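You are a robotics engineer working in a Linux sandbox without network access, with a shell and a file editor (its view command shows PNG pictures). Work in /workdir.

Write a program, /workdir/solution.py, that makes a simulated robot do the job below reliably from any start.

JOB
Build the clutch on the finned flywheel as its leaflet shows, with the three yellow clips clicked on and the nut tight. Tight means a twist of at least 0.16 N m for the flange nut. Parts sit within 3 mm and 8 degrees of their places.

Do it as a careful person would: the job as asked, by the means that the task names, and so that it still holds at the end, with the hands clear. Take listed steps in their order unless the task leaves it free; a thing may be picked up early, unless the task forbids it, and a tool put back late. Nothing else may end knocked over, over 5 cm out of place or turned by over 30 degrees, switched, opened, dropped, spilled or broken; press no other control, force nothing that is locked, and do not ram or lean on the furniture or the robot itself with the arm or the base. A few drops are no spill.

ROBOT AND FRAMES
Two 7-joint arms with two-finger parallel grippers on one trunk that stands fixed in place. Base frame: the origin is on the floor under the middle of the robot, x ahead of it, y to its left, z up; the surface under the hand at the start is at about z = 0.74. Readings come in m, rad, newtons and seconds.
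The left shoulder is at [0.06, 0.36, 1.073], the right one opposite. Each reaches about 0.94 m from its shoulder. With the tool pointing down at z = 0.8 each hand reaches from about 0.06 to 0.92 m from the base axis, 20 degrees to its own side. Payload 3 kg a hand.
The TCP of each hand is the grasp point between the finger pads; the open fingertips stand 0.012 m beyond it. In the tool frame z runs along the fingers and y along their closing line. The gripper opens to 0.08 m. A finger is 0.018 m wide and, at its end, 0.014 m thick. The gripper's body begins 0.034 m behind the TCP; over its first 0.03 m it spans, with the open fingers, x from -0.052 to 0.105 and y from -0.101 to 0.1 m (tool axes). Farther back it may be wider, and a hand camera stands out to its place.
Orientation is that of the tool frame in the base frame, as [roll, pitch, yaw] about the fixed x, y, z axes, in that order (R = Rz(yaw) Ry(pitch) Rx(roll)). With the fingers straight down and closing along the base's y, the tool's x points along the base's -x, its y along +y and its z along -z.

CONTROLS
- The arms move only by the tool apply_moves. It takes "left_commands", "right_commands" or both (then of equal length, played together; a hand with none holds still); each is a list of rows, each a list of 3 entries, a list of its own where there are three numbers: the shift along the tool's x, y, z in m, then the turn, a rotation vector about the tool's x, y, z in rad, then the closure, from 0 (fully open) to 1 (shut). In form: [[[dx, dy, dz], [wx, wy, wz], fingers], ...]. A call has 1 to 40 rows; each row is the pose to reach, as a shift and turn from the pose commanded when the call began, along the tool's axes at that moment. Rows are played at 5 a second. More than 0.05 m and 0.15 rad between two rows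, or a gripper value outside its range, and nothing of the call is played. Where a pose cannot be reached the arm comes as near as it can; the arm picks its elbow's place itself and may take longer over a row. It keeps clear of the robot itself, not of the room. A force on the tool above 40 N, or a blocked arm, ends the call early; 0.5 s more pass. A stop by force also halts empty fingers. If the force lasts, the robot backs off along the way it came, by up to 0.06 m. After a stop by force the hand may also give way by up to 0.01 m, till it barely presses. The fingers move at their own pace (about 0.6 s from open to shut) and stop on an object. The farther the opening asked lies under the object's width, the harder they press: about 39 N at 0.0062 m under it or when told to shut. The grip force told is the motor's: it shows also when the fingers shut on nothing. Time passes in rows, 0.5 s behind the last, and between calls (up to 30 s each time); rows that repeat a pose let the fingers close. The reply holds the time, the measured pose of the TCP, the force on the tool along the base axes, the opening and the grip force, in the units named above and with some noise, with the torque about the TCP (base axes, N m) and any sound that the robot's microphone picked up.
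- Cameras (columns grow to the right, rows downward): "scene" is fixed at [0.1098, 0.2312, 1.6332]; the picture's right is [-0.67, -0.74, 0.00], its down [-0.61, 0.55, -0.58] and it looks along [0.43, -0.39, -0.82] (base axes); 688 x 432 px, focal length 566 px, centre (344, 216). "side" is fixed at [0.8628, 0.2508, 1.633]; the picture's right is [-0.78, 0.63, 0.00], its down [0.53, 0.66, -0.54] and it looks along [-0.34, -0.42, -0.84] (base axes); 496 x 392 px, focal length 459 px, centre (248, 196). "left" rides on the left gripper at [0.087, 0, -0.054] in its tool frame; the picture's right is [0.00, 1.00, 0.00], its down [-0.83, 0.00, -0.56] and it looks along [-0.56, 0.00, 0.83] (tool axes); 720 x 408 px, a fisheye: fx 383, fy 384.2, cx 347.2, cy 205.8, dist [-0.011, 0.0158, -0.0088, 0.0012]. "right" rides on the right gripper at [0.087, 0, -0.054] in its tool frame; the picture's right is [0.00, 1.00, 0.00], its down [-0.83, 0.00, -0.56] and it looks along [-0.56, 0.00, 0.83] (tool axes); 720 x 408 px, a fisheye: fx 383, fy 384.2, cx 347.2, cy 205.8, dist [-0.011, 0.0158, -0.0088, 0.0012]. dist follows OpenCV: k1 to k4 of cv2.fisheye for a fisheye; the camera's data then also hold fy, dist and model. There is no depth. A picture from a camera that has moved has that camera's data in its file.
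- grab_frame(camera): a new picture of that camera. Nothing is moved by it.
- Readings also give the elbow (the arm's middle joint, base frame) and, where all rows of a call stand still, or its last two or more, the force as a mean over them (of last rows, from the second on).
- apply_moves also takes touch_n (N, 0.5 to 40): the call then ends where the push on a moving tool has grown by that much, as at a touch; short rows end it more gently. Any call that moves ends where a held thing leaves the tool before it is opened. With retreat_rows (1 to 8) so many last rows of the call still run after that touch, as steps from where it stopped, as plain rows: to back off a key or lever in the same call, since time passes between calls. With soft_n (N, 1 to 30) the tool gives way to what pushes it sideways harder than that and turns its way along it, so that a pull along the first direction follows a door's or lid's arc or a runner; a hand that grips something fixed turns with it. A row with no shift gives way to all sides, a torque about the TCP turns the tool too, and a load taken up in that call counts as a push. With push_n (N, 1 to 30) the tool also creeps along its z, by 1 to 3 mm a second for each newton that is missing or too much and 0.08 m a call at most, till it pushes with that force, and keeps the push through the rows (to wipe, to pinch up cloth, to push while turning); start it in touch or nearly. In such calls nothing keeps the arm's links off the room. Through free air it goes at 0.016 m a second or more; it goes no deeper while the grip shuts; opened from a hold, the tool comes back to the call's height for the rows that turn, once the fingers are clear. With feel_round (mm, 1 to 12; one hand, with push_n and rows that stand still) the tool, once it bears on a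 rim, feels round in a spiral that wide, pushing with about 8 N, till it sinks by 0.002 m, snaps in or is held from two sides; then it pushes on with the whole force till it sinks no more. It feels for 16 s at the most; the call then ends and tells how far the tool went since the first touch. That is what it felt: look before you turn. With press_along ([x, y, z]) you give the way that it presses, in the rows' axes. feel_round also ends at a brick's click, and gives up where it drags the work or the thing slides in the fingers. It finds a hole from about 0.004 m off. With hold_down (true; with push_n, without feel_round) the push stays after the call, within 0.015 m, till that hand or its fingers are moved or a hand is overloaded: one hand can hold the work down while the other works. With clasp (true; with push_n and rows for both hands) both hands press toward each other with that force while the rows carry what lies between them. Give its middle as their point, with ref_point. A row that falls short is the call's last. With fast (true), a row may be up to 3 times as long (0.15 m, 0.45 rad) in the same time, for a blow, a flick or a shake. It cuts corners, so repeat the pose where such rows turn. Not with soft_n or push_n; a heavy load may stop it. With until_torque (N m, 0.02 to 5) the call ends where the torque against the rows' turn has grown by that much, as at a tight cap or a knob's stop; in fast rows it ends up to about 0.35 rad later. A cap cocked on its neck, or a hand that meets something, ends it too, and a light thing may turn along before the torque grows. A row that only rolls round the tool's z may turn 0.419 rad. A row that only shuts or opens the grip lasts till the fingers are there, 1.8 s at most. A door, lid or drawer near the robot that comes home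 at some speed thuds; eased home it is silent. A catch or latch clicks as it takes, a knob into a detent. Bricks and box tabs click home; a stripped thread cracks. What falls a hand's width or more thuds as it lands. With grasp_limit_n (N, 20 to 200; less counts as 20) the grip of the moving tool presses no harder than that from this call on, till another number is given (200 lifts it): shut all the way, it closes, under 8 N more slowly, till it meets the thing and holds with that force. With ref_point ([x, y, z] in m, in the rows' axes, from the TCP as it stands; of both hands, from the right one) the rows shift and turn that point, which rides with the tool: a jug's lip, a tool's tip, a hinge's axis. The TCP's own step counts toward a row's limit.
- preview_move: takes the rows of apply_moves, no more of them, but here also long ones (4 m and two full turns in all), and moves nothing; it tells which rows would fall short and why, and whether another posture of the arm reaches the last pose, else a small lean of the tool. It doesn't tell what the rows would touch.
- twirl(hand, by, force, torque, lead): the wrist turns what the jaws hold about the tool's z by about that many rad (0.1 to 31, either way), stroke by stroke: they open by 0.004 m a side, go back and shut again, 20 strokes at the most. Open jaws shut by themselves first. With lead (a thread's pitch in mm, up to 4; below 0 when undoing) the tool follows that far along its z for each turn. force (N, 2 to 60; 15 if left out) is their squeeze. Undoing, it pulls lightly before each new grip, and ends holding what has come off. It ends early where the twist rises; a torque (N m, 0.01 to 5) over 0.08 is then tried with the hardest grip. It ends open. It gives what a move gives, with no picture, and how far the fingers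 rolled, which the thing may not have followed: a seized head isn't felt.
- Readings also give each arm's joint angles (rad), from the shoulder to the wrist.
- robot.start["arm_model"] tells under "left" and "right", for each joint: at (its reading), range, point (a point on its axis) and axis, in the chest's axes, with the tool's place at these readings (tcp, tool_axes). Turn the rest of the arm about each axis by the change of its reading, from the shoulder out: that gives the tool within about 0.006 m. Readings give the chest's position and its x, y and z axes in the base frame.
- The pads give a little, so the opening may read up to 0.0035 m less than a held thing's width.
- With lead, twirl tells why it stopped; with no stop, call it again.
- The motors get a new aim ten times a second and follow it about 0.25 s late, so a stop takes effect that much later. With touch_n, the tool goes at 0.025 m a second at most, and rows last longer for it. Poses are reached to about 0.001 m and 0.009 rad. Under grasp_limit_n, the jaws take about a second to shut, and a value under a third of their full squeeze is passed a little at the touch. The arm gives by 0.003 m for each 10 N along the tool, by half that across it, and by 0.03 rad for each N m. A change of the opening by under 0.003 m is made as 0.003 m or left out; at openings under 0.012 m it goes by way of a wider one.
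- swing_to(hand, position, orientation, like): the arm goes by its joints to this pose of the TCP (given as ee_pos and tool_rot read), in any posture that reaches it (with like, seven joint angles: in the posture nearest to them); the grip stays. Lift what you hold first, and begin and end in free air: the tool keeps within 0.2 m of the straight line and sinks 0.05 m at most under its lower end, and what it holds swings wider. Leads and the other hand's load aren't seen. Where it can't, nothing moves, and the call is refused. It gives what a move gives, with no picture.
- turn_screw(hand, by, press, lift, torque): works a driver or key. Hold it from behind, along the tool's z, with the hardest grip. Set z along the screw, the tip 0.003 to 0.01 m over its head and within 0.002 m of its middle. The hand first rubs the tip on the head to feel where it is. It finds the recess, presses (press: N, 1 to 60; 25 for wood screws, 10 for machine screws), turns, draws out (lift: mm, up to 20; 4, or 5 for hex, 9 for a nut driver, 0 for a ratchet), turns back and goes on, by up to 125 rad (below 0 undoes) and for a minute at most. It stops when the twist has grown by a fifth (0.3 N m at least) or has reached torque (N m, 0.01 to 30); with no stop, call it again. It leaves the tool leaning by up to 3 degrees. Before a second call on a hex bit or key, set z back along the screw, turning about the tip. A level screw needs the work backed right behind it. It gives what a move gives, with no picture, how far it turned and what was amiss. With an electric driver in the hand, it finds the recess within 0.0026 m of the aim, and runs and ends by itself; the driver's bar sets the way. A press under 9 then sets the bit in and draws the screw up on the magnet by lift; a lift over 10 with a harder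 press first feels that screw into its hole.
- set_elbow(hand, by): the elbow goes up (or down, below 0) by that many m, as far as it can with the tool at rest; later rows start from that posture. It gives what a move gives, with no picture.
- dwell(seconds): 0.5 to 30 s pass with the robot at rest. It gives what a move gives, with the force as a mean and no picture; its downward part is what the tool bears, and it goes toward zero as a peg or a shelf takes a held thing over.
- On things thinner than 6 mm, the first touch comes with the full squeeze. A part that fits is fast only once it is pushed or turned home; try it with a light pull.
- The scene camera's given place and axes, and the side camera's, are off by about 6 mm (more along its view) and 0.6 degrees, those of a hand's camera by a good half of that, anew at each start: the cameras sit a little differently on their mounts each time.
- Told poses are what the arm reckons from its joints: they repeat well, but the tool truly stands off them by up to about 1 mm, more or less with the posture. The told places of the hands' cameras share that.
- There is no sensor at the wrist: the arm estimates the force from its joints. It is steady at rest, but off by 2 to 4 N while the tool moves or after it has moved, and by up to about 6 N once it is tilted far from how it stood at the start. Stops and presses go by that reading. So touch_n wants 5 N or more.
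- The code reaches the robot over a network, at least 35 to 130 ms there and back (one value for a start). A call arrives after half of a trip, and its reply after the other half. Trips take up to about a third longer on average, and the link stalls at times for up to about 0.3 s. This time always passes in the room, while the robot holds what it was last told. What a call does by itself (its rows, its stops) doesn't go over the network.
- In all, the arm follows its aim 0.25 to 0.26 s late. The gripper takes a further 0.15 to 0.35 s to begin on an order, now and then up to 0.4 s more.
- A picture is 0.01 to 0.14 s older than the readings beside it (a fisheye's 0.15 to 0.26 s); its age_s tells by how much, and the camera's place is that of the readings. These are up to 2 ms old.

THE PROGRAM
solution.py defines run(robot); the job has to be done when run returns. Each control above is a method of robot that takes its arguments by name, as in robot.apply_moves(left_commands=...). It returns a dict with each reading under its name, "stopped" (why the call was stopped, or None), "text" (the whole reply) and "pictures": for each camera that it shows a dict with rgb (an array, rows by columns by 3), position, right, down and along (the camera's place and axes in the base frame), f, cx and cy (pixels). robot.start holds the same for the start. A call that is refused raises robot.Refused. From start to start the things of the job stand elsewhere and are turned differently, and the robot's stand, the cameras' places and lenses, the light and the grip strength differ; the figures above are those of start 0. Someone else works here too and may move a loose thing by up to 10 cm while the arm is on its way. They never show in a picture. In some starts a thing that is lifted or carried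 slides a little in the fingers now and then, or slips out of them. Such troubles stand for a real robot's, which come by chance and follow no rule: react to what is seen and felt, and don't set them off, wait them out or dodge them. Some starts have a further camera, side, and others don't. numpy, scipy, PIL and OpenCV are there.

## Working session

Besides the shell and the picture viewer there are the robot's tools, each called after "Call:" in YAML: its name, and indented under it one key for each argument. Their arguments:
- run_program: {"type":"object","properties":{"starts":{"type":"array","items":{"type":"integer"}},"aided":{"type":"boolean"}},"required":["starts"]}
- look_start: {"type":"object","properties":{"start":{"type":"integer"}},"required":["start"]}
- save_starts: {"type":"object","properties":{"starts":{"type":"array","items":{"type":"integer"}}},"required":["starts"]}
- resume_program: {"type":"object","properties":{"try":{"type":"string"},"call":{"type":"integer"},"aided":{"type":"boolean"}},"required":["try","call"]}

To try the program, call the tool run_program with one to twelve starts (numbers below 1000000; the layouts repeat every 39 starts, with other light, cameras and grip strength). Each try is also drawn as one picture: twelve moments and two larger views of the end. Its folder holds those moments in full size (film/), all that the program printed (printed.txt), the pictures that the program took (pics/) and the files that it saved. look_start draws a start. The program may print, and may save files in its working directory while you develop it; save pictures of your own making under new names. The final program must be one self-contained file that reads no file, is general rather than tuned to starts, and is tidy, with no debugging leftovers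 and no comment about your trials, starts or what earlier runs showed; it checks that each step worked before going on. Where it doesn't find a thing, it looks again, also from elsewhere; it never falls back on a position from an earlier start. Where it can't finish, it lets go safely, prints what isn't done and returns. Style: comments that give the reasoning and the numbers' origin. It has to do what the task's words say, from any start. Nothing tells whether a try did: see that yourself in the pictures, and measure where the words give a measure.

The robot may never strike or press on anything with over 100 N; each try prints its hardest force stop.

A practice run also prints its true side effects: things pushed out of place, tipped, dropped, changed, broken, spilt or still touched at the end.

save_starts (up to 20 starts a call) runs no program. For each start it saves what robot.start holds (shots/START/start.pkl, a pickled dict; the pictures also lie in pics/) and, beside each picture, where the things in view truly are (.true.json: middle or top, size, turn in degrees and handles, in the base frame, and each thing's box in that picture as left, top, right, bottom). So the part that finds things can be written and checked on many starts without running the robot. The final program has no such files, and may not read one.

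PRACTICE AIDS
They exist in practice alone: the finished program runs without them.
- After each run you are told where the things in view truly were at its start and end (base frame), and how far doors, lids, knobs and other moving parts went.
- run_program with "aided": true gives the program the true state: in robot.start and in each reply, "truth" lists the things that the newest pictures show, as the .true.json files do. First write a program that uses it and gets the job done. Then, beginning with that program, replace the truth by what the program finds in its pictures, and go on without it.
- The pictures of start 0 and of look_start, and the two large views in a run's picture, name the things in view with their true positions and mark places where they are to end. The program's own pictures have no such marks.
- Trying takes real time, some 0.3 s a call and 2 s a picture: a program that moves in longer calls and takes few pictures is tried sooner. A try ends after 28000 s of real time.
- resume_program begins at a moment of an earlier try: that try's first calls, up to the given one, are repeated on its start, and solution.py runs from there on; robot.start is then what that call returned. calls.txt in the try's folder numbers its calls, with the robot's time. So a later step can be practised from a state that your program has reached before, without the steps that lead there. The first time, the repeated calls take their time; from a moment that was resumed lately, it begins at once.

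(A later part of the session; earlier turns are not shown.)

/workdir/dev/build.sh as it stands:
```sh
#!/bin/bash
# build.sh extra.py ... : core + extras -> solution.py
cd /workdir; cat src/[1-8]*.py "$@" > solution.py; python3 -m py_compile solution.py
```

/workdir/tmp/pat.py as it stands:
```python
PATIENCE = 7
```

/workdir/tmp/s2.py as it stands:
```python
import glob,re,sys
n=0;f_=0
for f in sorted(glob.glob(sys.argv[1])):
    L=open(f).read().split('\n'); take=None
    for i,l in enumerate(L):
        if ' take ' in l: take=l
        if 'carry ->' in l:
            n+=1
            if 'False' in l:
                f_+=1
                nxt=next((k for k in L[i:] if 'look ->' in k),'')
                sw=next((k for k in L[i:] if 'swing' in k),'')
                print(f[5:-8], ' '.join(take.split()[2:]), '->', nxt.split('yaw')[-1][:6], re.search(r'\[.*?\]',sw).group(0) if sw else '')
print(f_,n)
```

```bash
cd /workdir; grep -E "take |find_rest|PRINT|study|examine|locate ->|carry" runs/057_start133/log.txt | cut -c1-150; grep -A9 "Setback 1" runs/057_start133/log.txt | cut -c1-150; cat src/50_bench.py
```

```text
  46   400    find_rest -> [703.2  64.7   0.5] y0.0 t0.00 m0.47 
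  46   400    find_rest -> [695.3  86.1  15.5] y0.0 t0.00 m1.00 
  50   406   locate -> True flywheel [ 623.9 -105.3    0.5] y47.8 t0.00 m0.79 
  59   420   examine shim [695.3  86.1  15.5] y0.0 t0.00 right yaw 1.57 lean 0.00 feel 1
  62   425    locate -> True shim [695.5  86.3  15.5] y0.0 t0.00 m1.00 
  62   425   take shim [695.5  86.3  15.5] y0.0 t0.00 right yaw 1.57 lean 0.00 feel 1
  78   446   carry -> True
  89   457   examine shim [703.2  64.7   0.5] y0.0 t0.00 right yaw 1.57 lean 0.00 feel 1
  92   460    locate -> False shim [703.2  64.7   0.5] y0.0 t0.00 m0.48 
  92   460    study ['shim'] [703.2  64.7]
 103   477    study -> shim [699.2  65.2  13.7] y103.1 t1.44 ax [-0.99  0.    0.13] 
 103   477    examine shim [699.2  65.2  13.7] y103.1 t1.44 left yaw -1.57 lean 0.00 feel 0
 106   484     locate -> False shim [699.2  65.2  13.7] y103.1 t1.44 m0.68 
 106   484     study ['shim'] [699.2  65.2]
 116   495     study -> shim [699.   64.9  13.7] y99.3 t1.43 ax [-0.99  0.06  0.14] 
 116   495    take shim [699.   64.9  13.7] y99.3 t1.43 left yaw -1.57 lean 0.00 feel 0
 126   510  PRINT Setback 1: the shim is on edge between the fingers.
 128   514   carry -> True
 178   580    find_rest -> [448.9 -56.    0.3] y0.0 t0.00 m1.00 
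 182   586   locate -> True flywheel [ 624.3 -105.4    0.2] y47.6 t0.00 m0.78 
 182   586   examine shim [448.9 -56.    0.3] y0.0 t0.00 right yaw 3.67 lean 0.00 feel 1
 185   592    locate -> True shim [449.3 -55.9   0.3] y0.0 t0.00 m1.00 
 185   592   take shim [449.3 -55.9   0.3] y0.0 t0.00 right yaw 3.67 lean 0.00 feel 1
 199   610   carry -> True
 217   626  PRINT reached shoe
 126   510  PRINT Setback 1: the shim is on edge between the fingers.
 126   510  put_down shim
 127   511    . l [698.3  66.1  40.1] o1.3 g33 F [0.3, 1.6, -1.1] Tz -0.04 e242  
 128   514    . l [440.7 -60.4  25.2] o1.3 g33 F [0.1, 1.3, 0.9] Tz -0.04 e171  
 128   514   carry -> True
 129   516   . l [439.9 -60.4  17.6] o1.3 g33 F [0.5, 1.2, 1.0] Tz -0.04 e168 {'touch_n': 6} ['stopped in row 4 (left hand): the force on the tool cha
 130   518   . l [440.  -60.4  17.6] o22.2 g0 F [0.5, 1.2, 1.0] Tz -0.02 e168  
 131   519   . l [454.8 -51.6  17.7] o22.2 g0 F [-0.2, 0.6, 1.0] Tz -0.01 e174 {'touch_n': 8} 
 132   521   . l [454.8 -51.8  17.9] o22.2 g0 F [-0.2, 0.6, 0.9] Tz 0.0 e174  
 133   522   . l [454.5 -51.3 100.3] o22.2 g0 F [0.1, 0.3, -0.9] Tz -0.12 e209  


# ---------------------------------------------------------------------------
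# What stands where
# ---------------------------------------------------------------------------

TABLE = 0.74            # about; measured more closely at the flywheel
CELL = 5 * MM           # of the map of heights
TALL = 0.45             # height given to a wall: above the wrist at any work pose
KIT = {DRUM: 1, BUSH: 1, SHOE: 3, NUT: 1, CLIP: 3, SHIM: 3}


class Part:
    """A shape and where it was last measured to be."""

    def __init__(self, shape, pose):
        self.shape, self.pose = shape, pose
        self.axis = UP          # where its axis pointed when a hand last let go of it

    @property
    def middle(self):
        return self.pose(self.shape.middle)

    @property
    def yaw(self):
        return self.pose.yaw if self.shape.period and not self.fallen else 0.0

    @property
    def fallen(self):
        return self.pose.tilt > UPRIGHT

    def rims(self):
        return np.vstack(corners(self.shape, self.pose))

    def hide_in(self, view):
        for points in corners(self.shape, self.pose):
            view.cover(points)


def on_table(shape):
    """The doubt in the pose of a part whose height is known."""
    return spread(3, 0.1, 0, 0.05 * bool(shape.period))


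def share_coloured(view, points, colour):
    """The share of these points that the picture shows in this colour; hidden ones count half."""
    pixels = view.project(points)
    return view.tinted(pixels, colour).sum() / ((len(points) + view.shows(pixels).sum()) / 2)


def coloured(view, shape, pose):
    """Whether the part's top shows its colour; glare or a neighbour may take half of it."""
    return share_coloured(view, pose(shape.skin), shape.colour) > 0.45


def believed(view, shape, pose, least, behind=None):
    """Whether the part is there. Glare can wash a colour out, so a very good match is believed without it."""
    return match([view], shape, pose, behind) > (least if coloured(view, shape, pose) else 0.85)


def find(views, shape, level):
    """The likeliest poses of a part in pictures from on high, best first."""
    seen = []
    for view in views:
        # From 0.3 m up, the picture is sharp enough within 0.24 m of this point.
        ahead = view.camera.pos + 0.13 * heading(bearing(view.camera.axes[:, 2]))
        for score, pose in search(view, shape, np.append(ahead[:2], level), 0.24, max(MM, shape.radius / 30), 10):
            pose = fit([view], shape, pose, spread(2, turn=0.05), (3, 2, 2))
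            # The leaflet shows the same parts, but not with wood round them. The drum may have the flywheel under it.
            around = arc(shape.radius / MM + (22 if shape is DRUM else 8), 0)[:, :3] + pose(shape.middle)
            if coloured(view, shape, pose) and share_coloured(view, around, WOOD) > 0.2:
                seen.append((score * match([view], shape, pose), pose))
    # A part scores 0.6 or more, a shim 0.5 and a laden flywheel 0.35; things that only look like them, less.
    poses, least = [], {SHIM: 0.38, DISC: 0.3}.get(shape, 0.52)
    for merit, pose in sorted(seen, key=lambda s: -s[0]):
        if merit > least and all(apart(pose(shape.middle), p(shape.middle)) > max(shape.radius, 0.014) for p in poses):
            poses.append(pose)
    return poses


def stand_clip(views, place):
    """The pose of a clip that stands here on one of its ends. Its outline is the same either way; the bore tells."""
    bore = moved(arc(4.1, CLIP_TOP), Pose(place))
    bore_up = np.mean([~np.isnan(view.misses(bore, 3)[0]) for view in views]) > 0.6
    return Pose(place) @ CLIP_FLIPPED if bore_up else Pose(place)


def odd_spots(views, centre, half, cell, known):
    """Places where something of a part's size, but none of the known parts, hides the wood; nearest first.

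    A bright part mirrors the wood in its lower faces. So several heights are tried, and one picture in four may differ.
    """
    offsets = np.arange(-half, half, cell)
    grid, odd = centre + np.stack(np.meshgrid(offsets, offsets, 0), axis=-1)[:, :, 0], False
    for height in (4, 11, 18):
        shown = wood = 0
        for view in views:
            pixels = view.project(grid + height * MM * UP)
            shown, wood = shown + view.shows(pixels), wood + view.wooden(pixels)
        odd |= (shown > 1) & (wood <= shown / 4)
    for part in known:
        odd &= np.linalg.norm((grid - part.middle)[..., :2], axis=2) > part.shape.radius * (part.shape is not RACK)
    labels, count = ndimage.label(odd)
    patches = [grid[labels == i + 1] for i in range(count)]
    # A shim on its edge hides 25 square mm, the drum 5300.
    spots = [patch.mean(axis=0) for patch in patches if 15 < len(patch) * (cell / MM) ** 2 < 8000]
    return sorted(spots, key=lambda spot: apart(spot, centre))


def find_any_way(views, shape, spot):
    """The part as it lies at this spot, whichever way up, and how well it fits."""
    # Upright, leaning on something, on either side (a flange tips it to 1.85 rad) or on its head.
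    tilts = (0, 0.5, 1.0, 1.5) if shape is SHIM else (0, 0.6, 1.57, 1.85, np.pi, -1.57)
    poses = []
    for tilt in tilts:
        for yaw in np.arange(24 if shape.period or 0 < tilt < np.pi else 1) * TURN / 24:
            # The shoe is tilted about its length; for the other parts one axis is as good as another.
            part = Part(shape, Pose(axes=spin(yaw * UP) @ spin(tilt * heading(SHOE_TURN + np.pi / 2))))
            low, high = part.rims().min(axis=0), part.rims().max(axis=0)
            start = Pose(spot - (low + high * (1, 1, 0)) / (2, 2, 1), part.pose.axes)
            poses.append(fit(views, shape, start, spread(4, 1.5, 0.12, 0.15), (14, 9, 5, 3, 2)))
    pose = max(poses, key=lambda p: evidence(views, shape, p))
    inside = np.vstack([0.75 * rims + 0.25 * rims.mean(axis=0) for rims in corners(shape, pose)])
    # Wood in deep shade comes close to bronze.
    merit = match(views, shape, pose) * any(share_coloured(view, inside, shape.colour) > 0.4
                                            > share_coloured(view, inside, SHADED_WOOD) for view in views)
    foot = np.append(pose(shape.middle + shape.height / 2 * UP)[:2], spot[2])
    if shape is CLIP and abs(pose.axes[2, 2]) > 0.95:
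        pose = stand_clip(views, foot)
    elif pose.tilt < UPRIGHT and abs(pose.pos[2] - spot[2]) < 2 * MM:
        pose = Pose.flat(foot, pose.yaw * bool(shape.period)) @ Pose(-shape.middle)
    return Part(shape, pose), merit


def find_rack(views, near):
    """Wood on wood shows faintly, and one side of a rib passes for the other; so all places along it are tried."""
    starts = [fit(views, RACK, pose, on_table(RACK))
              for view in views for _, pose in search(view, RACK, near, 0.075, 0.7 * MM, 2)]
    poses = sorted((start @ Pose((x * MM, 0, 0)) for start in starts for x in range(-58, 59, 2)),
                   key=lambda p: -match(views, RACK, p))[:8]
    pose = likeliest(views, RACK, [fit(views, RACK, p, on_table(RACK)) for p in poses])
    if pose is None or match(views, RACK, pose) < 0.35:
        raise Trouble("the shims' rack is not to be seen")
    return Part(RACK, pose)


class Bench:
    """The table with the kit on it, and whatever else stands in the hands' way."""

    def __init__(self):
        self.level = TABLE
        self.flywheel, self.rack, self.loose = None, None, []
        self.seated = []                    # (shape, pose on the flywheel)
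        self.pending = None                 # the same for a part that is not yet known to be home
        self.spots = []                     # places where something unknown has come to lie
        self.first_spots = []               # those where something lay when the kit was still complete
        self.ghosts = []                    # (shape, place) where a closer look showed no such part
        self.top = None                     # the table top, less what stands on it and is not of the kit
        self.mishaps = []                   # (hand, position, yaw) of grips that failed
        self.fixtures = np.zeros((0, 3))    # points on the walls, the leaflet and other people's things
        self.bare = np.zeros((0, 3))        # points well inside the table top

    def parts(self):
        return [part for part in [self.flywheel, self.rack] + self.loose if part]

    def obstacles(self, *but):
        return np.vstack([self.fixtures] + [part.rims() for part in self.parts() if part not in but])

    def count_seated(self, shape):
        return sum(s is shape for s, _ in self.seated)

    def missing(self, shape):
        return self.count_seated(shape) + sum(part.shape is shape for part in self.loose) < KIT[shape]

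    def on_top(self, point):
        """Whether a point lies on the table top, as that was mapped with the kit complete."""
        return self.top is None or self.top.query(point[:2])[0] < 6 * MM

    def note(self, seated=None, pending=None):
        """Keep the flywheel's shape up to date with what is on it."""
        self.seated += [seated] * bool(seated)
        self.pending = pending
        self.flywheel.shape = assembly(self.seated, pending)

    def add(self, part):
        """Take in a part that was so far mapped as something unknown."""
        self.loose.append(part)
        # The map blurs a part by some 20 mm. What is far higher than any part stays, as it must be a wall.
        close = spatial.KDTree(part.rims()[:, :2]).query(self.fixtures[:, :2])[0] < 0.025
        self.fixtures = self.fixtures[~close | (self.fixtures[:, 2] > self.level + 0.07)]

    def racked(self, part):
        """Whether it is a shim that lies within the rack's outline."""
        if part.shape is not SHIM or not self.rack:
            return False
        return (abs(self.rack.pose.inverse()(part.middle)[:2]) < (0.062, 0.014)).all()

    def off_rib(self, point):
        """How far along the rack a point lies from the middle of the nearest rib, in mm."""
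        return min((self.rack.pose.inverse()(point)[0] / MM - rib for rib in RIBS), key=abs)

    def find_rest(self, views, shim):
        """How a shim lies: flat on the table, the rack or a rib, or leaning on a rib at 35 degrees."""
        poses = []
        for height, tilt in ((0, 0), (RACK_TOP, 0), (RIB_TOP, 0), (10.5, 0.6), (10.5, -0.6)):
            centre = np.append(shim.middle[:2], self.level + height * MM)
            for _, pose in search(views[0], SHIM, centre, 0.015, 0.4 * MM, 2):
                pose = Pose(pose.pos, spin(tilt * self.rack.pose.axes[:, 1]))
                poses.append(fit(views, SHIM, pose, spread(3, 0.5, 0.1 * bool(tilt))))
                poses[-1].pos[2] = centre[2]
        return max(poses, key=lambda p: match(views, SHIM, fit(views, SHIM, p, spread(1, 1))), default=shim.pose)

    def find_flywheel(self, views):
        """Its rim gives its place, and its pins or the parts on them its turn."""
        places = [pose.pos for pose in find(views, DISC, self.level) if self.on_top(pose.pos)][:2]
        if self.count_seated(BUSH):
            # The drum hides much of the flywheel, and is then the better mark.
            places += [pose.pos - DRUM_SEAT * MM * UP for pose in find(views, DRUM, self.level + DRUM_SEAT * MM)[:1]]
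        if not places:
            raise Trouble("the flywheel is not to be seen")

        def nearest(place):
            return sorted(views, key=lambda view: apart(view.tool.pos, place))[:3]

        place = max(places, key=lambda p: sum(match([view], DISC, fit([view], DISC, Pose(p), spread(1)))
                                              for view in nearest(p)))
        whole = assembly(self.seated, self.pending)
        return Part(whole, turn_to_match(nearest(place), whole, Pose(place)))

    def take_in(self, views):
        """Find all parts anew. Each is then left out of the pictures, lest a hole in it pass for a small part."""
        self.flywheel, self.loose = self.find_flywheel(views), []
        for view in views:
            self.flywheel.hide_in(view)
        for shape in filter(self.missing, KIT):
            # A shim lies up to 15 mm above the table; it is sought at a height in between.
            for pose in find(views, shape, self.level + 11 * MM * (shape is SHIM)):
                part = Part(shape, pose)
                ghost = any(s is shape and apart(place, part.middle) < 0.008 for s, place in self.ghosts)
                if self.missing(shape) and self.on_top(part.middle) and not ghost:
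                    self.loose.append(part)
                    for view in views:
                        part.hide_in(view)
        # This square holds all that a survey pictures.
        spots = odd_spots(views, np.array([0.65, -0.12, self.level]), 0.55, 2.5 * MM, self.parts())
        self.spots = [spot for spot in spots
                      if self.on_top(spot) and all(apart(spot, first) > 0.012 for first in self.first_spots)]
        self.map_out(views)

    def map_out(self, views):
        """Map the heights: a point in the air is free if some picture shows the table behind it."""
        grid = np.stack(np.meshgrid(np.arange(0.25, 1.15, CELL), np.arange(-0.8, 0.65, CELL), self.level,
                                    indexing="ij"), axis=-1)[:, :, 0]
        height = np.full(grid.shape[:2], TALL)
        for view in views:
            wood = abs(view.colour() - WOOD[0]) < WOOD[1]
            wood = cv2.erode(wood.astype(np.uint8) & view.clear, np.ones((3, 3), np.uint8))
            for rise in np.arange(0, 0.13, 0.01):
                free = view.sample(wood, view.project(grid + rise * UP), cv2.INTER_NEAREST) > 0
                height[free] = np.minimum(height[free], rise)
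        for part in self.parts():       # these are known more closely by their shapes
            height[np.linalg.norm((grid - part.middle)[..., :2], axis=2) < part.shape.radius + 0.02] = 0
        height[(height < 0.015) & (ndimage.grey_opening(height, 3) == 0)] = 0       # specks in the grain
        # The table top is the largest level patch. Where it ends to either side, a wall is assumed.
        patches = ndimage.label(ndimage.binary_opening(height == 0, np.ones((5, 5))))[0]
        top = patches == np.bincount(patches[patches > 0]).argmax()
        height[:, ~top.any(axis=0)] = TALL
        for j in np.flatnonzero(top.any(axis=0)):
            first, last = np.flatnonzero(top[:, j])[[0, -1]]
            # On the robot's side the table just ends. On the far side the leaflet leans back at 61 degrees.
            height[:first, j] = 0
            height[last:, j] = np.minimum(1.8 * (grid[last:, j, 0] - grid[last, j, 0]), TALL)
        # Only the tops and the steep faces are kept, as points 15 mm apart. Places to put things keep 50 mm from them.
        foot = ndimage.minimum_filter(height, 3)
        self.fixtures = np.vstack([(grid + (height - drop)[..., None] * UP)[(height - drop > foot) & (height > 0)]
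                                   for drop in np.arange(0, TALL, 0.015)])
        self.bare = grid[::2, ::2][ndimage.binary_erosion(top, iterations=10)[::2, ::2]]
        if self.top is None and not any(map(self.missing, KIT)):
            self.top, self.first_spots = spatial.KDTree(grid[top][:, :2]), self.spots
```

```bash
cd /workdir; cp -r src tmp/src_ctx13b; dev/build.sh dev/trace.py tmp/pat.py
```

```text
(no output)
```

Call:
run_program:
  starts: [157,159,160,161,162,163,164,165,166,167,168,169]

```text
start 157: the program ran to its end; ended at 1074 s after 838 calls; force stops 0; side effects: none; picture: runs/058_start157/film.png
truly, at the start (base frame, m): finned flywheel middle [0.654, -0.105, 0.776], turned -93.0 degrees; copper shim middle [0.595, 0.086, 0.756], turned -90.0 degrees; clutch shoe middle [0.747, 0.217, 0.746], turned 99.0 degrees; copper shim middle [0.595, 0.055, 0.747], turned -96.0 degrees; clutch shoe middle [0.511, 0.212, 0.746], turned -80.0 degrees; copper shim middle [0.595, -0.006, 0.756], turned -90.0 degrees; clutch shoe middle [0.659, 0.135, 0.746], turned 180.0 degrees; bronze bush middle [0.722, 0.05, 0.756], turned 17.0 degrees; clutch drum middle [0.472, -0.265, 0.76], turned -170.0 degrees; pivot clip middle [0.767, -0.072, 0.744], turned -21.0 degrees; pivot clip middle [0.598, -0.218, 0.744], turned -59.0 degrees; pivot clip middle [0.527, -0.176, 0.744], turned -166.0 degrees; flange nut middle [0.774, -0.212, 0.747], turned 44.0 degrees; valve cap middle [0.595, 0.281, 0.751], turned -90.0 degrees; inlet strainer middle [0.68, 0.32, 0.766], turned -90.0 degrees; valve cap middle [0.595, 0.353, 0.751], turned -90.0 degrees
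truly, at the end (base frame, m): finned flywheel middle [0.664, -0.106, 0.776], turned -109.0 degrees; copper shim middle [0.659, -0.081, 0.761], turned -169.0 degrees; clutch shoe middle [0.647, -0.091, 0.768], turned 102.0 degrees; copper shim middle [0.644, -0.123, 0.761], turned -163.0 degrees; clutch shoe middle [0.685, -0.099, 0.768], turned -20.0 degrees; copper shim middle [0.687, -0.114, 0.761], turned -109.0 degrees; clutch shoe middle [0.659, -0.128, 0.768], turned -139.0 degrees; bronze bush middle [0.664, -0.106, 0.786], turned 39.0 degrees; clutch drum middle [0.664, -0.106, 0.782], turned -170.0 degrees; pivot clip middle [0.688, -0.114, 0.778], turned 129.0 degrees; pivot clip middle [0.644, -0.122, 0.778], turned -77.0 degrees; pivot clip middle [0.659, -0.081, 0.778], turned 98.0 degrees; flange nut middle [0.664, -0.106, 0.809], turned 69.0 degrees; valve cap middle [0.595, 0.353, 0.751], turned -90.0 degrees; valve cap middle [0.595, 0.425, 0.751], turned -90.0 degrees; valve cap middle [0.595, 0.281, 0.751], turned -90.0 degrees
Setback 1: the shoe is not where it was.
Setback 2: the clip has left the fingers.
The clutch is built.

start 159: the program ran to its end; ended at 734 s after 569 calls; force stops 1, the hardest at 70 N; side effects: none; picture: runs/058_start159/film.png
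truly, at the start (base frame, m): finned flywheel middle [0.636, -0.131, 0.776], turned -88.0 degrees; copper shim middle [0.595, 0.086, 0.756], turned -90.0 degrees; clutch shoe middle [0.667, 0.009, 0.746], turned -34.0 degrees; copper shim middle [0.595, 0.04, 0.756], turned -90.0 degrees; clutch shoe middle [0.506, -0.027, 0.746], turned 39.0 degrees; copper shim middle [0.595, -0.006, 0.756], turned -90.0 degrees; clutch shoe middle [0.74, 0.045, 0.746], turned 173.0 degrees; bronze bush middle [0.584, -0.305, 0.756], turned -9.0 degrees; clutch drum middle [0.711, -0.259, 0.76], turned 118.0 degrees; pivot clip middle [0.743, -0.111, 0.744], turned 153.0 degrees; pivot clip middle [0.619, -0.212, 0.744], turned 150.0 degrees; pivot clip middle [0.614, -0.476, 0.744], turned 29.0 degrees; flange nut middle [0.73, -0.032, 0.747], turned -52.0 degrees; air chamber middle [0.76, 0.32, 0.777], turned -90.0 degrees; inlet strainer middle [0.68, 0.32, 0.766], turned -90.0 degrees; valve cap middle [0.595, 0.281, 0.751], turned -90.0 degrees
truly, at the end (base frame, m): finned flywheel middle [0.644, -0.129, 0.776], turned -105.0 degrees; copper shim middle [0.626, -0.147, 0.761], turned -44.0 degrees; clutch shoe middle [0.665, -0.12, 0.768], turned -15.0 degrees; copper shim middle [0.636, -0.104, 0.761], turned -164.0 degrees; clutch shoe middle [0.625, -0.116, 0.768], turned 107.0 degrees; copper shim middle [0.668, -0.135, 0.761], turned -105.0 degrees; clutch shoe middle [0.641, -0.151, 0.768], turned -133.0 degrees; clutch drum middle [0.645, -0.129, 0.782], turned 76.0 degrees; pivot clip middle [0.637, -0.104, 0.778], turned 92.0 degrees; pivot clip middle [0.626, -0.147, 0.778], turned 136.0 degrees; flange nut middle [0.644, -0.129, 0.809], turned 128.0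 degrees; valve cap middle [0.595, 0.353, 0.751], turned -90.0 degrees; valve cap middle [0.595, 0.425, 0.751], turned -90.0 degrees; valve cap middle [0.595, 0.281, 0.751], turned -90.0 degrees; inlet strainer middle [0.68, 0.32, 0.766], turned -90.0 degrees; sealing ring middle [0.68, 0.415, 0.757], turned -90.0 degrees
The clutch is built.

start 160: the program ran to its end; ended at 839 s after 687 calls; force stops 0; side effects: none; picture: runs/058_start160/film.png
truly, at the start (base frame, m): finned flywheel middle [0.629, -0.13, 0.776], turned 91.0 degrees; copper shim middle [0.595, 0.086, 0.756], turned -90.0 degrees; clutch shoe middle [0.67, 0.036, 0.746], turned -118.0 degrees; copper shim middle [0.595, 0.04, 0.756], turned -90.0 degrees; clutch shoe middle [0.525, 0.109, 0.746], turned 131.0 degrees; copper shim middle [0.595, -0.006, 0.756], turned -90.0 degrees; clutch shoe middle [0.508, -0.068, 0.746], turned 14.0 degrees; bronze bush middle [0.748, -0.203, 0.756], turned -160.0 degrees; clutch drum middle [0.612, -0.431, 0.76], turned -76.0 degrees; pivot clip middle [0.63, -0.335, 0.744], turned 123.0 degrees; pivot clip middle [0.701, -0.301, 0.744], turned -66.0 degrees; pivot clip middle [0.648, -0.216, 0.744], turned -2.0 degrees; flange nut middle [0.491, -0.3, 0.747], turned 66.0 degrees; valve cap middle [0.595, 0.281, 0.751], turned -90.0 degrees
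truly, at the end (base frame, m): finned flywheel middle [0.644, -0.129, 0.776], turned 73.0 degrees; clutch shoe middle [0.662, -0.144, 0.768], turned -76.0 degrees; clutch shoe middle [0.623, -0.138, 0.768], turned 162.0 degrees; clutch shoe middle [0.648, -0.107, 0.768], turned 44.0 degrees; bronze bush middle [0.644, -0.129, 0.786], turned -172.0 degrees; clutch drum middle [0.645, -0.129, 0.782], turned 11.0 degrees; pivot clip middle [0.62, -0.122, 0.778], turned -135.0 degrees; flange nut middle [0.644, -0.129, 0.809], turned -178.0 degrees; valve cap middle [0.595, 0.353, 0.751], turned -90.0 degrees; valve cap middle [0.595, 0.425, 0.751], turned -90.0 degrees; valve cap middle [0.595, 0.281, 0.751], turned -90.0 degrees; inlet strainer middle [0.68, 0.32, 0.766], turned -90.0 degrees; sealing ring middle [0.68, 0.415, 0.757], turned -90.0 degrees
Setback 1: the shoe has left the fingers.
Setback 2: the nut has left the fingers.
The clutch is built.

start 161: the program ran to its end; ended at 686 s after 539 calls; force stops 0; side effects: none; picture: runs/058_start161/film.png
truly, at the start (base frame, m): finned flywheel middle [0.611, -0.134, 0.776], turned 2.0 degrees; copper shim middle [0.595, 0.086, 0.756], turned -90.0 degrees; clutch shoe middle [0.492, 0.102, 0.746], turned -123.0 degrees; copper shim middle [0.597, 0.041, 0.756], turned -84.0 degrees; clutch shoe middle [0.457, -0.094, 0.746], turned -85.0 degrees; copper shim middle [0.595, -0.006, 0.756], turned -90.0 degrees; clutch shoe middle [0.772, 0.186, 0.746], turned -19.0 degrees; bronze bush middle [0.729, 0.01, 0.756], turned -130.0 degrees; clutch drum middle [0.617, -0.292, 0.76], turned -80.0 degrees; pivot clip middle [0.493, -0.274, 0.744], turned 78.0 degrees; pivot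 clip middle [0.727, -0.112, 0.744], turned 171.0 degrees; pivot clip middle [0.727, -0.401, 0.744], turned 5.0 degrees; flange nut middle [0.683, -0.041, 0.747], turned 100.0 degrees; valve cap middle [0.595, 0.281, 0.751], turned -90.0 degrees; inlet strainer middle [0.68, 0.32, 0.766], turned -90.0 degrees; air chamber middle [0.76, 0.32, 0.777], turned -90.0 degrees
truly, at the end (base frame, m): finned flywheel middle [0.622, -0.134, 0.776], turned -24.0 degrees; copper shim middle [0.633, -0.111, 0.761], turned 173.0 degrees; clutch shoe middle [0.605, -0.149, 0.768], turned -174.0 degrees; clutch shoe middle [0.643, -0.141, 0.768], turned -55.0 degrees; copper shim middle [0.596, -0.137, 0.761], turned -83.0 degrees; clutch shoe middle [0.617, -0.112, 0.768], turned 66.0 degrees; bronze bush middle [0.622, -0.134, 0.786], turned -169.0 degrees; clutch drum middle [0.622, -0.134, 0.782], turned -85.0 degrees; flange nut middle [0.622, -0.134, 0.809], turned 57.0 degrees; valve cap middle [0.595, 0.353, 0.751], turned -90.0 degrees; valve cap middle [0.595, 0.425, 0.751], turned -90.0 degrees; valve cap middle [0.595, 0.281, 0.751], turned -90.0 degrees; inlet strainer middle [0.68, 0.32, 0.766], turned -90.0 degrees; sealing ring middle [0.68, 0.415, 0.757], turned -90.0 degrees
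The clutch is built.

start 162: the program ran to its end; ended at 756 s after 598 calls; force stops 0; side effects: none; picture: runs/058_start162/film.png
truly, at the start (base frame, m): finned flywheel middle [0.628, -0.126, 0.776], turned 160.0 degrees; copper shim middle [0.595, 0.086, 0.756], turned -90.0 degrees; clutch shoe middle [0.454, 0.073, 0.746], turned -43.0 degrees; copper shim middle [0.6, 0.04, 0.756], turned -94.0 degrees; clutch shoe middle [0.747, 0.074, 0.746], turned 28.0 degrees; copper shim middle [0.595, -0.006, 0.756], turned -90.0 degrees; clutch shoe middle [0.672, 0.071, 0.746], turned -47.0 degrees; bronze bush middle [0.431, -0.325, 0.756], turned 162.0 degrees; clutch drum middle [0.637, -0.429, 0.76], turned -36.0 degrees; pivot clip middle [0.76, -0.108, 0.744], turned 178.0 degrees; pivot clip middle [0.552, -0.223, 0.744], turned -34.0 degrees; pivot clip middle [0.533, -0.121, 0.744], turned 170.0 degrees; flange nut middle [0.618, -0.327, 0.747], turned -78.0 degrees; valve cap middle [0.595, 0.281, 0.751], turned -90.0 degrees; inlet strainer middle [0.68, 0.32, 0.766], turned -90.0 degrees; valve cap middle [0.595, 0.353, 0.751], turned -90.0 degrees
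truly, at the end (base frame, m): finned flywheel middle [0.641, -0.12, 0.776], turned 131.0 degrees; copper shim middle [0.622, -0.137, 0.761], turned -70.0 degrees; clutch shoe middle [0.663, -0.112, 0.768], turned -18.0 degrees; copper shim middle [0.665, -0.128, 0.761], turned -113.0 degrees; clutch shoe middle [0.625, -0.105, 0.768], turned 102.0 degrees; copper shim middle [0.636, -0.094, 0.761], turned -168.0 degrees; clutch shoe middle [0.637, -0.142, 0.768], turned -139.0 degrees; clutch drum middle [0.642, -0.12, 0.782], turned 11.0 degrees; pivot clip middle [0.665, -0.128, 0.778], turned -22.0 degrees; pivot clip middle [0.622, -0.136, 0.778], turned -59.0 degrees; pivot clip middle [0.636, -0.095, 0.778], turned 88.0 degrees; flange nut middle [0.641, -0.12, 0.809], turned -126.0 degrees; valve cap middle [0.595, 0.353, 0.751], turned -90.0 degrees; valve cap middle [0.595, 0.425, 0.751], turned -90.0 degrees; valve cap middle [0.595, 0.281, 0.751], turned -90.0 degrees; inlet strainer middle [0.68, 0.32, 0.766], turned -90.0 degrees
Putting it back, as the shim has slid in the fingers.
The clutch is built.

start 163: the program ran to its end; ended at 677 s after 556 calls; force stops 0; side effects: none; picture: runs/058_start163/film.png
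truly, at the start (base frame, m): finned flywheel middle [0.633, -0.13, 0.776], turned 68.0 degrees; copper shim middle [0.595, 0.086, 0.756], turned -90.0 degrees; clutch shoe middle [0.744, -0.189, 0.746], turned 17.0 degrees; copper shim middle [0.595, 0.04, 0.756], turned -90.0 degrees; clutch shoe middle [0.718, 0.03, 0.746], turned 56.0 degrees; copper shim middle [0.601, 0.009, 0.747], turned -87.0 degrees; clutch shoe middle [0.613, 0.123, 0.746], turned -139.0 degrees; bronze bush middle [0.533, -0.112, 0.756], turned 19.0 degrees; clutch drum middle [0.691, -0.357, 0.76], turned -113.0 degrees; pivot clip middle [0.629, -0.237, 0.744], turned 54.0 degrees; pivot clip middle [0.454, -0.258, 0.744], turned 152.0 degrees; pivot clip middle [0.55, -0.277, 0.744], turned -138.0 degrees; flange nut middle [0.48, -0.002, 0.747], turned -44.0 degrees; valve cap middle [0.595, 0.281, 0.751], turned -90.0 degrees; inlet strainer middle [0.68, 0.32, 0.766], turned -90.0 degrees; valve cap middle [0.595, 0.353, 0.751], turned -90.0 degrees
truly, at the end (base frame, m): finned flywheel middle [0.646, -0.131, 0.776], turned 49.0 degrees; copper shim middle [0.669, -0.123, 0.761], turned 17.0 degrees; clutch shoe middle [0.658, -0.112, 0.768], turned 18.0 degrees; copper shim middle [0.626, -0.114, 0.761], turned -130.0 degrees; clutch shoe middle [0.623, -0.13, 0.768], turned 139.0 degrees; copper shim middle [0.64, -0.156, 0.761], turned -81.0 degrees; clutch shoe middle [0.656, -0.151, 0.768], turned -102.0 degrees; bronze bush middle [0.646, -0.131, 0.786], turned 7.0 degrees; clutch drum middle [0.646, -0.131, 0.782], turned -132.0 degrees; pivot clip middle [0.641, -0.156, 0.778], turned 58.0 degrees; pivot clip middle [0.627, -0.114, 0.778], turned -161.0 degrees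; flange nut middle [0.646, -0.131, 0.809], turned -56.0 degrees; valve cap middle [0.595, 0.353, 0.751], turned -90.0 degrees; valve cap middle [0.595, 0.425, 0.751], turned -90.0 degrees; valve cap middle [0.595, 0.281, 0.751], turned -90.0 degrees; inlet strainer middle [0.68, 0.32, 0.766], turned -90.0 degrees
The clutch is built.

start 164: the program ran to its end; ended at 771 s after 612 calls; force stops 0; side effects: none; picture: runs/058_start164/film.png
truly, at the start (base frame, m): finned flywheel middle [0.575, -0.166, 0.776], turned 106.0 degrees; copper shim middle [0.595, 0.036, 0.756], turned -90.0 degrees; clutch shoe middle [0.687, -0.193, 0.746], turned 105.0 degrees; copper shim middle [0.591, 0.004, 0.747], turned -90.0 degrees; clutch shoe middle [0.72, -0.006, 0.746], turned -174.0 degrees; copper shim middle [0.598, -0.056, 0.756], turned -89.0 degrees; clutch shoe middle [0.581, -0.355, 0.746], turned 72.0 degrees; bronze bush middle [0.724, -0.083, 0.756], turned 175.0 degrees; clutch drum middle [0.684, -0.448, 0.76], turned -41.0 degrees; pivot clip middle [0.734, -0.325, 0.744], turned 105.0 degrees; pivot clip middle [0.426, -0.397, 0.744], turned -108.0 degrees; pivot clip middle [0.644, -0.278, 0.744], turned 169.0 degrees; flange nut middle [0.728, -0.259, 0.747], turned 38.0 degrees; valve cap middle [0.595, 0.231, 0.751], turned -90.0 degrees; inlet strainer middle [0.68, 0.27, 0.766], turned -90.0 degrees; valve cap middle [0.595, 0.303, 0.751], turned -90.0 degrees
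truly, at the end (base frame, m): finned flywheel middle [0.547, -0.13, 0.776], turned 79.0 degrees; copper shim middle [0.563, -0.111, 0.761], turned 172.0 degrees; clutch shoe middle [0.548, -0.108, 0.768], turned 50.0 degrees; copper shim middle [0.555, -0.154, 0.761], turned -72.0 degrees; clutch shoe middle [0.527, -0.14, 0.768], turned 169.0 degrees; copper shim middle [0.522, -0.125, 0.761], turned -101.0 degrees; clutch shoe middle [0.566, -0.143, 0.768], turned -72.0 degrees; bronze bush middle [0.547, -0.13, 0.786], turned 143.0 degrees; clutch drum middle [0.547, -0.13, 0.782], turned -41.0 degrees; pivot clip middle [0.555, -0.154, 0.778], turned -179.0 degrees; pivot clip middle [0.522, -0.125, 0.778], turned 146.0 degrees; flange nut middle [0.547, -0.13, 0.809], turned 60.0 degrees; valve cap middle [0.595, 0.375, 0.751], turned -90.0 degrees; valve cap middle [0.595, 0.303, 0.751], turned -90.0 degrees; valve cap middle [0.595, 0.231, 0.751], turned -90.0 degrees; sealing ring middle [0.68, 0.365, 0.757], turned -90.0 degrees
Setback 1: the pictures of the flywheel do not agree.
Putting it back, as the clip has slid in the fingers.
The clutch is built.

start 165: the program ran to its end; ended at 820 s after 602 calls; force stops 0; side effects: none; picture: runs/058_start165/film.png
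truly, at the start (base frame, m): finned flywheel middle [0.784, -0.006, 0.776], turned 155.0 degrees; copper shim middle [0.645, 0.086, 0.756], turned -90.0 degrees; clutch shoe middle [0.501, -0.026, 0.746], turned -177.0 degrees; copper shim middle [0.645, 0.04, 0.756], turned -90.0 degrees; clutch shoe middle [0.714, 0.198, 0.746], turned 178.0 degrees; copper shim middle [0.645, -0.006, 0.756], turned -90.0 degrees; clutch shoe middle [0.575, 0.118, 0.746], turned -118.0 degrees; bronze bush middle [0.751, -0.313, 0.756], turned -3.0 degrees; clutch drum middle [0.6, -0.371, 0.76], turned -106.0 degrees; pivot clip middle [0.81, -0.298, 0.744], turned 117.0 degrees; pivot clip middle [0.63, -0.157, 0.744], turned 58.0 degrees; pivot clip middle [0.514, -0.25, 0.744], turned -86.0 degrees; flange nut middle [0.629, -0.104, 0.747], turned 101.0 degrees; valve cap middle [0.645, 0.281, 0.751], turned -90.0 degrees; valve cap middle [0.645, 0.353, 0.751], turned -90.0 degrees; inlet strainer middle [0.73, 0.32, 0.766], turned -90.0 degrees
truly, at the end (base frame, m): finned flywheel middle [0.747, -0.064, 0.776], turned 140.0 degrees; copper shim middle [0.731, -0.083, 0.761], turned -40.0 degrees; clutch shoe middle [0.728, -0.052, 0.768], turned 110.0 degrees; copper shim middle [0.772, -0.068, 0.761], turned -96.0 degrees; clutch shoe middle [0.767, -0.054, 0.768], turned -9.0 degrees; copper shim middle [0.738, -0.04, 0.761], turned -160.0 degrees; clutch shoe middle [0.746, -0.087, 0.768], turned -130.0 degrees; bronze bush middle [0.747, -0.064, 0.786], turned -14.0 degrees; clutch drum middle [0.747, -0.064, 0.782], turned -100.0 degrees; pivot clip middle [0.738, -0.04, 0.778], turned 41.0 degrees; pivot clip middle [0.73, -0.083, 0.778], turned 32.0 degrees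; pivot clip middle [0.772, -0.068, 0.778], turned -96.0 degrees; flange nut middle [0.747, -0.064, 0.809], turned 0.0 degrees; valve cap middle [0.645, 0.353, 0.751], turned -90.0 degrees; valve cap middle [0.645, 0.425, 0.751], turned -90.0 degrees; valve cap middle [0.645, 0.281, 0.751], turned -90.0 degrees
The clutch is built.

start 166: the program ran to its end; ended at 709 s after 589 calls; force stops 0; side effects: none; picture: runs/058_start166/film.png
truly, at the start (base frame, m): finned flywheel middle [0.643, -0.252, 0.776], turned -13.0 degrees; copper shim middle [0.595, -0.014, 0.756], turned -90.0 degrees; clutch shoe middle [0.435, -0.32, 0.746], turned -53.0 degrees; copper shim middle [0.6, -0.041, 0.747], turned -73.0 degrees; clutch shoe middle [0.718, -0.053, 0.746], turned 59.0 degrees; copper shim middle [0.59, -0.104, 0.756], turned -90.0 degrees; clutch shoe middle [0.451, 0.008, 0.746], turned 5.0 degrees; bronze bush middle [0.735, -0.354, 0.756], turned 70.0 degrees; clutch drum middle [0.688, -0.435, 0.76], turned 95.0 degrees; pivot clip middle [0.759, -0.453, 0.744], turned -111.0 degrees; pivot clip middle [0.532, -0.207, 0.744], turned 172.0 degrees; pivot clip middle [0.669, -0.56, 0.744], turned -108.0 degrees; flange nut middle [0.604, -0.36, 0.747], turned 65.0 degrees; valve cap middle [0.595, 0.181, 0.751], turned -90.0 degrees; valve cap middle [0.595, 0.253, 0.751], turned -90.0 degrees; inlet strainer middle [0.68, 0.22, 0.766], turned -90.0 degrees
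truly, at the end (base frame, m): finned flywheel middle [0.654, -0.251, 0.776], turned -55.0 degrees; copper shim middle [0.675, -0.236, 0.761], turned 142.0 degrees; clutch shoe middle [0.669, -0.267, 0.768], turned -85.0 degrees; copper shim middle [0.656, -0.276, 0.761], turned -61.0 degrees; clutch shoe middle [0.661, -0.229, 0.768], turned 34.0 degrees; copper shim middle [0.631, -0.24, 0.761], turned -116.0 degrees; clutch shoe middle [0.632, -0.256, 0.768], turned 155.0 degrees; bronze bush middle [0.654, -0.251, 0.786], turned 22.0 degrees; clutch drum middle [0.655, -0.251, 0.782], turned 64.0 degrees; pivot clip middle [0.656, -0.276, 0.778], turned 179.0 degrees; pivot clip middle [0.631, -0.24, 0.778], turned 141.0 degrees; pivot clip middle [0.675, -0.236, 0.778], turned -143.0 degrees; flange nut middle [0.654, -0.251, 0.809], turned 87.0 degrees; valve cap middle [0.595, 0.325, 0.751], turned -90.0 degrees; valve cap middle [0.595, 0.253, 0.751], turned -90.0 degrees; valve cap middle [0.595, 0.181, 0.751], turned -90.0 degrees
The clutch is built.

start 167: the program ran to its end; ended at 731 s after 554 calls; force stops 0; side effects: none; picture: runs/058_start167/film.png
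truly, at the start (base frame, m): finned flywheel middle [0.719, -0.23, 0.776], turned 58.0 degrees; copper shim middle [0.644, 0.021, 0.747], turned -96.0 degrees; clutch shoe middle [0.544, -0.088, 0.746], turned 114.0 degrees; copper shim middle [0.645, -0.01, 0.756], turned -90.0 degrees; clutch shoe middle [0.59, -0.213, 0.746], turned -57.0 degrees; copper shim middle [0.645, -0.056, 0.756], turned -90.0 degrees; clutch shoe middle [0.76, -0.025, 0.746], turned 171.0 degrees; bronze bush middle [0.77, -0.089, 0.756], turned -82.0 degrees; clutch drum middle [0.707, -0.465, 0.76], turned 18.0 degrees; pivot clip middle [0.592, -0.154, 0.744], turned 3.0 degrees; pivot clip middle [0.621, -0.115, 0.744], turned 6.0 degrees; pivot clip middle [0.607, -0.469, 0.744], turned 155.0 degrees; flange nut middle [0.819, -0.343, 0.747], turned 72.0 degrees; valve cap middle [0.645, 0.231, 0.751], turned -90.0 degrees; inlet strainer middle [0.73, 0.27, 0.766], turned -90.0 degrees; valve cap middle [0.645, 0.303, 0.751], turned -90.0 degrees
truly, at the end (base frame, m): finned flywheel middle [0.729, -0.231, 0.776], turned 22.0 degrees; copper shim middle [0.714, -0.251, 0.761], turned -152.0 degrees; clutch shoe middle [0.709, -0.219, 0.768], turned 112.0 degrees; copper shim middle [0.754, -0.234, 0.761], turned -98.0 degrees; clutch shoe middle [0.729, -0.253, 0.768], turned -126.0 degrees; copper shim middle [0.72, -0.207, 0.761], turned -158.0 degrees; clutch shoe middle [0.748, -0.219, 0.768], turned -7.0 degrees; bronze bush middle [0.73, -0.231, 0.786], turned -122.0 degrees; clutch drum middle [0.729, -0.231, 0.782], turned 23.0 degrees; pivot clip middle [0.714, -0.251, 0.778], turned -34.0 degrees; pivot clip middle [0.72, -0.207, 0.778], turned 9.0 degrees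; pivot clip middle [0.755, -0.234, 0.778], turned -29.0 degrees; flange nut middle [0.729, -0.231, 0.809], turned -144.0 degrees; valve cap middle [0.645, 0.375, 0.751], turned -90.0 degrees; valve cap middle [0.645, 0.303, 0.751], turned -90.0 degrees; valve cap middle [0.645, 0.231, 0.751], turned -90.0 degrees
The clutch is built.

start 168: the program ran to its end; ended at 867 s after 696 calls; force stops 0; side effects: none; picture: runs/058_start168/film.png
truly, at the start (base frame, m): finned flywheel middle [0.679, -0.15, 0.776], turned 166.0 degrees; copper shim middle [0.645, 0.086, 0.756], turned -90.0 degrees; clutch shoe middle [0.517, -0.109, 0.746], turned -90.0 degrees; copper shim middle [0.645, 0.04, 0.756], turned -90.0 degrees; clutch shoe middle [0.798, 0.14, 0.746], turned 160.0 degrees; copper shim middle [0.645, -0.006, 0.756], turned -90.0 degrees; clutch shoe middle [0.532, -0.192, 0.746], turned 56.0 degrees; bronze bush middle [0.55, -0.357, 0.756], turned -169.0 degrees; clutch drum middle [0.772, -0.451, 0.76], turned -157.0 degrees; pivot clip middle [0.828, -0.172, 0.744], turned -15.0 degrees; pivot clip middle [0.744, -0.362, 0.744], turned 173.0 degrees; pivot clip middle [0.794, -0.009, 0.744], turned 45.0 degrees; flange nut middle [0.8, -0.235, 0.747], turned 149.0 degrees; valve cap middle [0.645, 0.281, 0.751], turned -90.0 degrees; inlet strainer middle [0.73, 0.32, 0.766], turned -90.0 degrees; air chamber middle [0.81, 0.32, 0.777], turned -90.0 degrees
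truly, at the end (base frame, m): finned flywheel middle [0.686, -0.149, 0.776], turned 157.0 degrees; copper shim middle [0.676, -0.173, 0.761], turned -23.0 degrees; clutch shoe middle [0.692, -0.171, 0.768], turned -113.0 degrees; copper shim middle [0.711, -0.146, 0.761], turned -84.0 degrees; clutch shoe middle [0.664, -0.143, 0.768], turned 128.0 degrees; copper shim middle [0.671, -0.129, 0.761], turned -141.0 degrees; clutch shoe middle [0.702, -0.134, 0.768], turned 7.0 degrees; bronze bush middle [0.686, -0.149, 0.786], turned -175.0 degrees; clutch drum middle [0.687, -0.149, 0.782], turned -84.0 degrees; pivot clip middle [0.676, -0.173, 0.778], turned 67.0 degrees; pivot clip middle [0.671, -0.129, 0.778], turned -180.0 degrees; pivot clip middle [0.711, -0.146, 0.778], turned -129.0 degrees; flange nut middle [0.686, -0.149, 0.809], turned -49.0 degrees; valve cap middle [0.645, 0.353, 0.751], turned -90.0 degrees; valve cap middle [0.645, 0.425, 0.751], turned -90.0 degrees; valve cap middle [0.645, 0.281, 0.751], turned -90.0 degrees
Setback 1: the shoe has left the fingers.
The clutch is built.

start 169: the program ran to its end; ended at 918 s after 712 calls; force stops 1, the hardest at 40 N; side effects: none; picture: runs/058_start169/film.png
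truly, at the start (base frame, m): finned flywheel middle [0.487, -0.302, 0.776], turned -134.0 degrees; copper shim middle [0.645, 0.086, 0.756], turned -90.0 degrees; clutch shoe middle [0.817, 0.031, 0.746], turned -167.0 degrees; copper shim middle [0.645, 0.04, 0.756], turned -90.0 degrees; clutch shoe middle [0.582, 0.08, 0.746], turned -24.0 degrees; copper shim middle [0.65, 0.006, 0.751], turned -92.0 degrees; clutch shoe middle [0.747, 0.195, 0.746], turned 24.0 degrees; bronze bush middle [0.764, 0.093, 0.756], turned -61.0 degrees; clutch drum middle [0.528, -0.111, 0.76], turned -109.0 degrees; pivot clip middle [0.531, 0.007, 0.744], turned 125.0 degrees; pivot clip middle [0.844, -0.15, 0.744], turned 35.0 degrees; pivot clip middle [0.656, -0.466, 0.744], turned 61.0 degrees; flange nut middle [0.723, -0.273, 0.747], turned 40.0 degrees; valve cap middle [0.645, 0.281, 0.751], turned -90.0 degrees; valve cap middle [0.645, 0.353, 0.751], turned -90.0 degrees; inlet strainer middle [0.73, 0.32, 0.766], turned -90.0 degrees
truly, at the end (base frame, m): finned flywheel middle [0.496, -0.308, 0.776], turned -177.0 degrees; copper shim middle [0.498, -0.334, 0.761], turned -177.0 degrees; clutch shoe middle [0.475, -0.312, 0.768], turned 154.0 degrees; copper shim middle [0.474, -0.297, 0.761], turned -117.0 degrees; clutch shoe middle [0.511, -0.325, 0.768], turned -87.0 degrees; copper shim middle [0.518, -0.294, 0.761], turned 139.0 degrees; clutch shoe middle [0.504, -0.287, 0.768], turned 32.0 degrees; bronze bush middle [0.496, -0.308, 0.786], turned 132.0 degrees; clutch drum middle [0.497, -0.308, 0.782], turned -178.0 degrees; pivot clip middle [0.474, -0.296, 0.778], turned 47.0 degrees; pivot clip middle [0.498, -0.334, 0.778], turned 36.0 degrees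; flange nut middle [0.496, -0.308, 0.809], turned -29.0 degrees; valve cap middle [0.645, 0.353, 0.751], turned -90.0 degrees; valve cap middle [0.645, 0.425, 0.751], turned -90.0 degrees; valve cap middle [0.645, 0.281, 0.751], turned -90.0 degrees
Setback 1: the right hand did not get where it was sent.
The clutch is built.
```

```bash
cd /workdir; grep -E "leant|blocked|other arm|out of reach|hardest press" runs/058_*/log.txt | cut -c1-260; grep -B12 -A5 "passed its limit" runs/058_start159/log.txt | cut -c1-220; echo; grep -B3 -A2 "passed its limit" runs/058_start169/log.txt | cut -c1-220; echo; grep -B14 "Setback 1" runs/058_start169/log.txt | cut -c1-220; python3 tmp/s2.py 'runs/058*/log.txt' | tail -1
```

```text
runs/058_start169/log.txt: 416   515    . r [ 438.4 -191.   132.4] o24.0 g0 F [1.2, -0.2, 1.4] Tz 0.08 e-436  ['the right forearm leant on something, up to 39 N', 'stopped in row 3 (right hand): the arm was blocked (forearm on something outside); the commanded
runs/058_start169/log.txt: 417   518    . r [ 379.4 -359.7  310.2] o24.0 g0 F [0.9, 0.1, -0.1] Tz 0.19 e-359 swing ['the right forearm leant on something, up to 5 N']
 316   365      refit clip [-0. -0. -0.] m1.00
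 316   365    load clip [-0.1  0.  13.4] shift [-0.  0. -0.] tilt 0.01 m1.00 
 316   365    measure_flywheel -> [ 636.1 -130.4    0.4] y1.9 t0.00 m0.90
 317   366    . r [ 622.2 -109.3   57.5] o12.9 g36 F [0.1, 0.7, -0.3] Tz -0.16 e-235  
 318   367    . r [ 623.2 -109.1   56.4] o12.9 g36 F [0.3, -1.1, -0.3] Tz -0.01 e-232  
 320   368    look -> pic 79 yaw -1.02 lean 0.00
 320   368      refit clip [ 0. -0.  0.] m1.00
 320   368    load clip [-0.1  0.  13.4] shift [0. 0. 0.] tilt 0.02 m1.00 
 320   368    measure_flywheel -> [ 636.1 -130.5    0.2] y1.5 t0.00 m0.91
 320   368   line_up -> goal [ 622.8 -108.9   47.4] off [0.2 0.1 8.9]
 321   371    . r [ 623.2 -108.8   50.7] o12.9 g36 F [-0.4, -0.7, 1.7] Tz -0.01 e-233 {'touch_n': 5} ['stopped in row 8 (right hand): the force on the tool changed by as much as was asked; the commanded pose now l']
 321   371   lower -> 3.3
 322   374   . r [ 622.9 -109.2   46.4] o12.7 g36 F [-1.3, -0.6, 0.1] Tz 0.15 e-232 {'touch_n': 28} ['heard: snap', 'stopped in row 15 (right hand): the force on the tool passed its limit at 70 N (the readings are from a
 323   375   . r [ 623.4 -108.9   46.4] o20.7 g0 F [-1.4, 0.0, 0.8] Tz 0.2 e-232  
 324   377   . r [ 623.5 -108.9  100.5] o20.7 g0 F [1.0, 0.5, -0.6] Tz -0.24 e-244  
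 324   377   make_sure clip
 324   377    route -> (1, True)
 325   378    . r [ 644.5 -143.6  110.4] o20.7 g0 F [0.0, 0.6, 0.0] Tz -0.21 e-277 swing 

 574   704   line_up -> goal [ 483.7 -304.1   58.2] off [ 0.1 -0.1 53.3]
 575   708    . r [ 484.2 -304.    72.1] o32.7 g25 F [-0.1, -0.2, -1.2] Tz 0.12 e-326 {'touch_n': 6} ['stopped in row 15 (right hand): the force on the tool changed by as much as was asked; the commanded pose now ']
 575   708   lower -> 13.9
 576   711   . r [ 485.  -304.    58.8] o32.7 g25 F [-1.4, 0.7, -0.3] Tz 0.14 e-323 {'push_n': 28} ['stopped in row 10 (right hand): the force on the tool passed its limit at 40 N (the readings are from after th']
 577   712   . r [ 485.  -303.9   58.8] o32.7 g25 F [-0.9, 0.2, 0.5] Tz 0.14 e-323  
 578   713   . r [ 485.  -303.9   58.8] o40.8 g0 F [-0.8, 0.1, 0.8] Tz 0.16 e-323  

 408   502     . r [ 845.6 -149.6   16.3] o12.9 g25 F [-0.1, -1.5, 2.3] Tz 0.09 e-272  
 410   503     look -> pic 90 yaw 0.00 lean 0.30
 410   503       refit clip [-0.4 -0.1  0.1] m0.74
 411   504     . r [ 840.6 -149.7   31.5] o12.9 g25 F [0.2, -0.8, 1.1] Tz -0.09 e-273  
 411   504    put_down clip
 412   509      . r [ 449.6 -168.6   25.2] o12.9 g25 F [-0.2, 0.1, 1.3] Tz 0.14 e-340  
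 412   509     carry -> True
 413   511     . r [ 451.5 -169.5   16.2] o12.9 g25 F [-0.1, 0.0, 2.1] Tz 0.01 e-337 {'touch_n': 6} ['stopped in row 4 (right hand): the force on the tool changed by as much as was asked; the commanded pose now l']
 414   512     . r [ 451.5 -169.5   16.2] o24.0 g0 F [-0.2, 0.2, 2.2] Tz -0.01 e-337  
 415   514     . r [ 438.2 -192.2  100.2] o24.0 g0 F [0.3, 0.0, 0.7] Tz -0.05 e-409  
 415   514  mount ======== clip
 415   514   examine clip [ 450. -170.   -0.] y0.0 t0.00 right yaw 1.05 lean 0.00 feel 0
 415   514    route -> (3, False)
 416   515    . r [ 438.4 -191.   132.4] o24.0 g0 F [1.2, -0.2, 1.4] Tz 0.08 e-436  ['the right forearm leant on something, up to 39 N', 'stopped in row 3 (right hand): the arm was blocked (forearm on something outside);
 416   515  PRINT Setback 1: the right hand did not get where it was sent.
7 172
```

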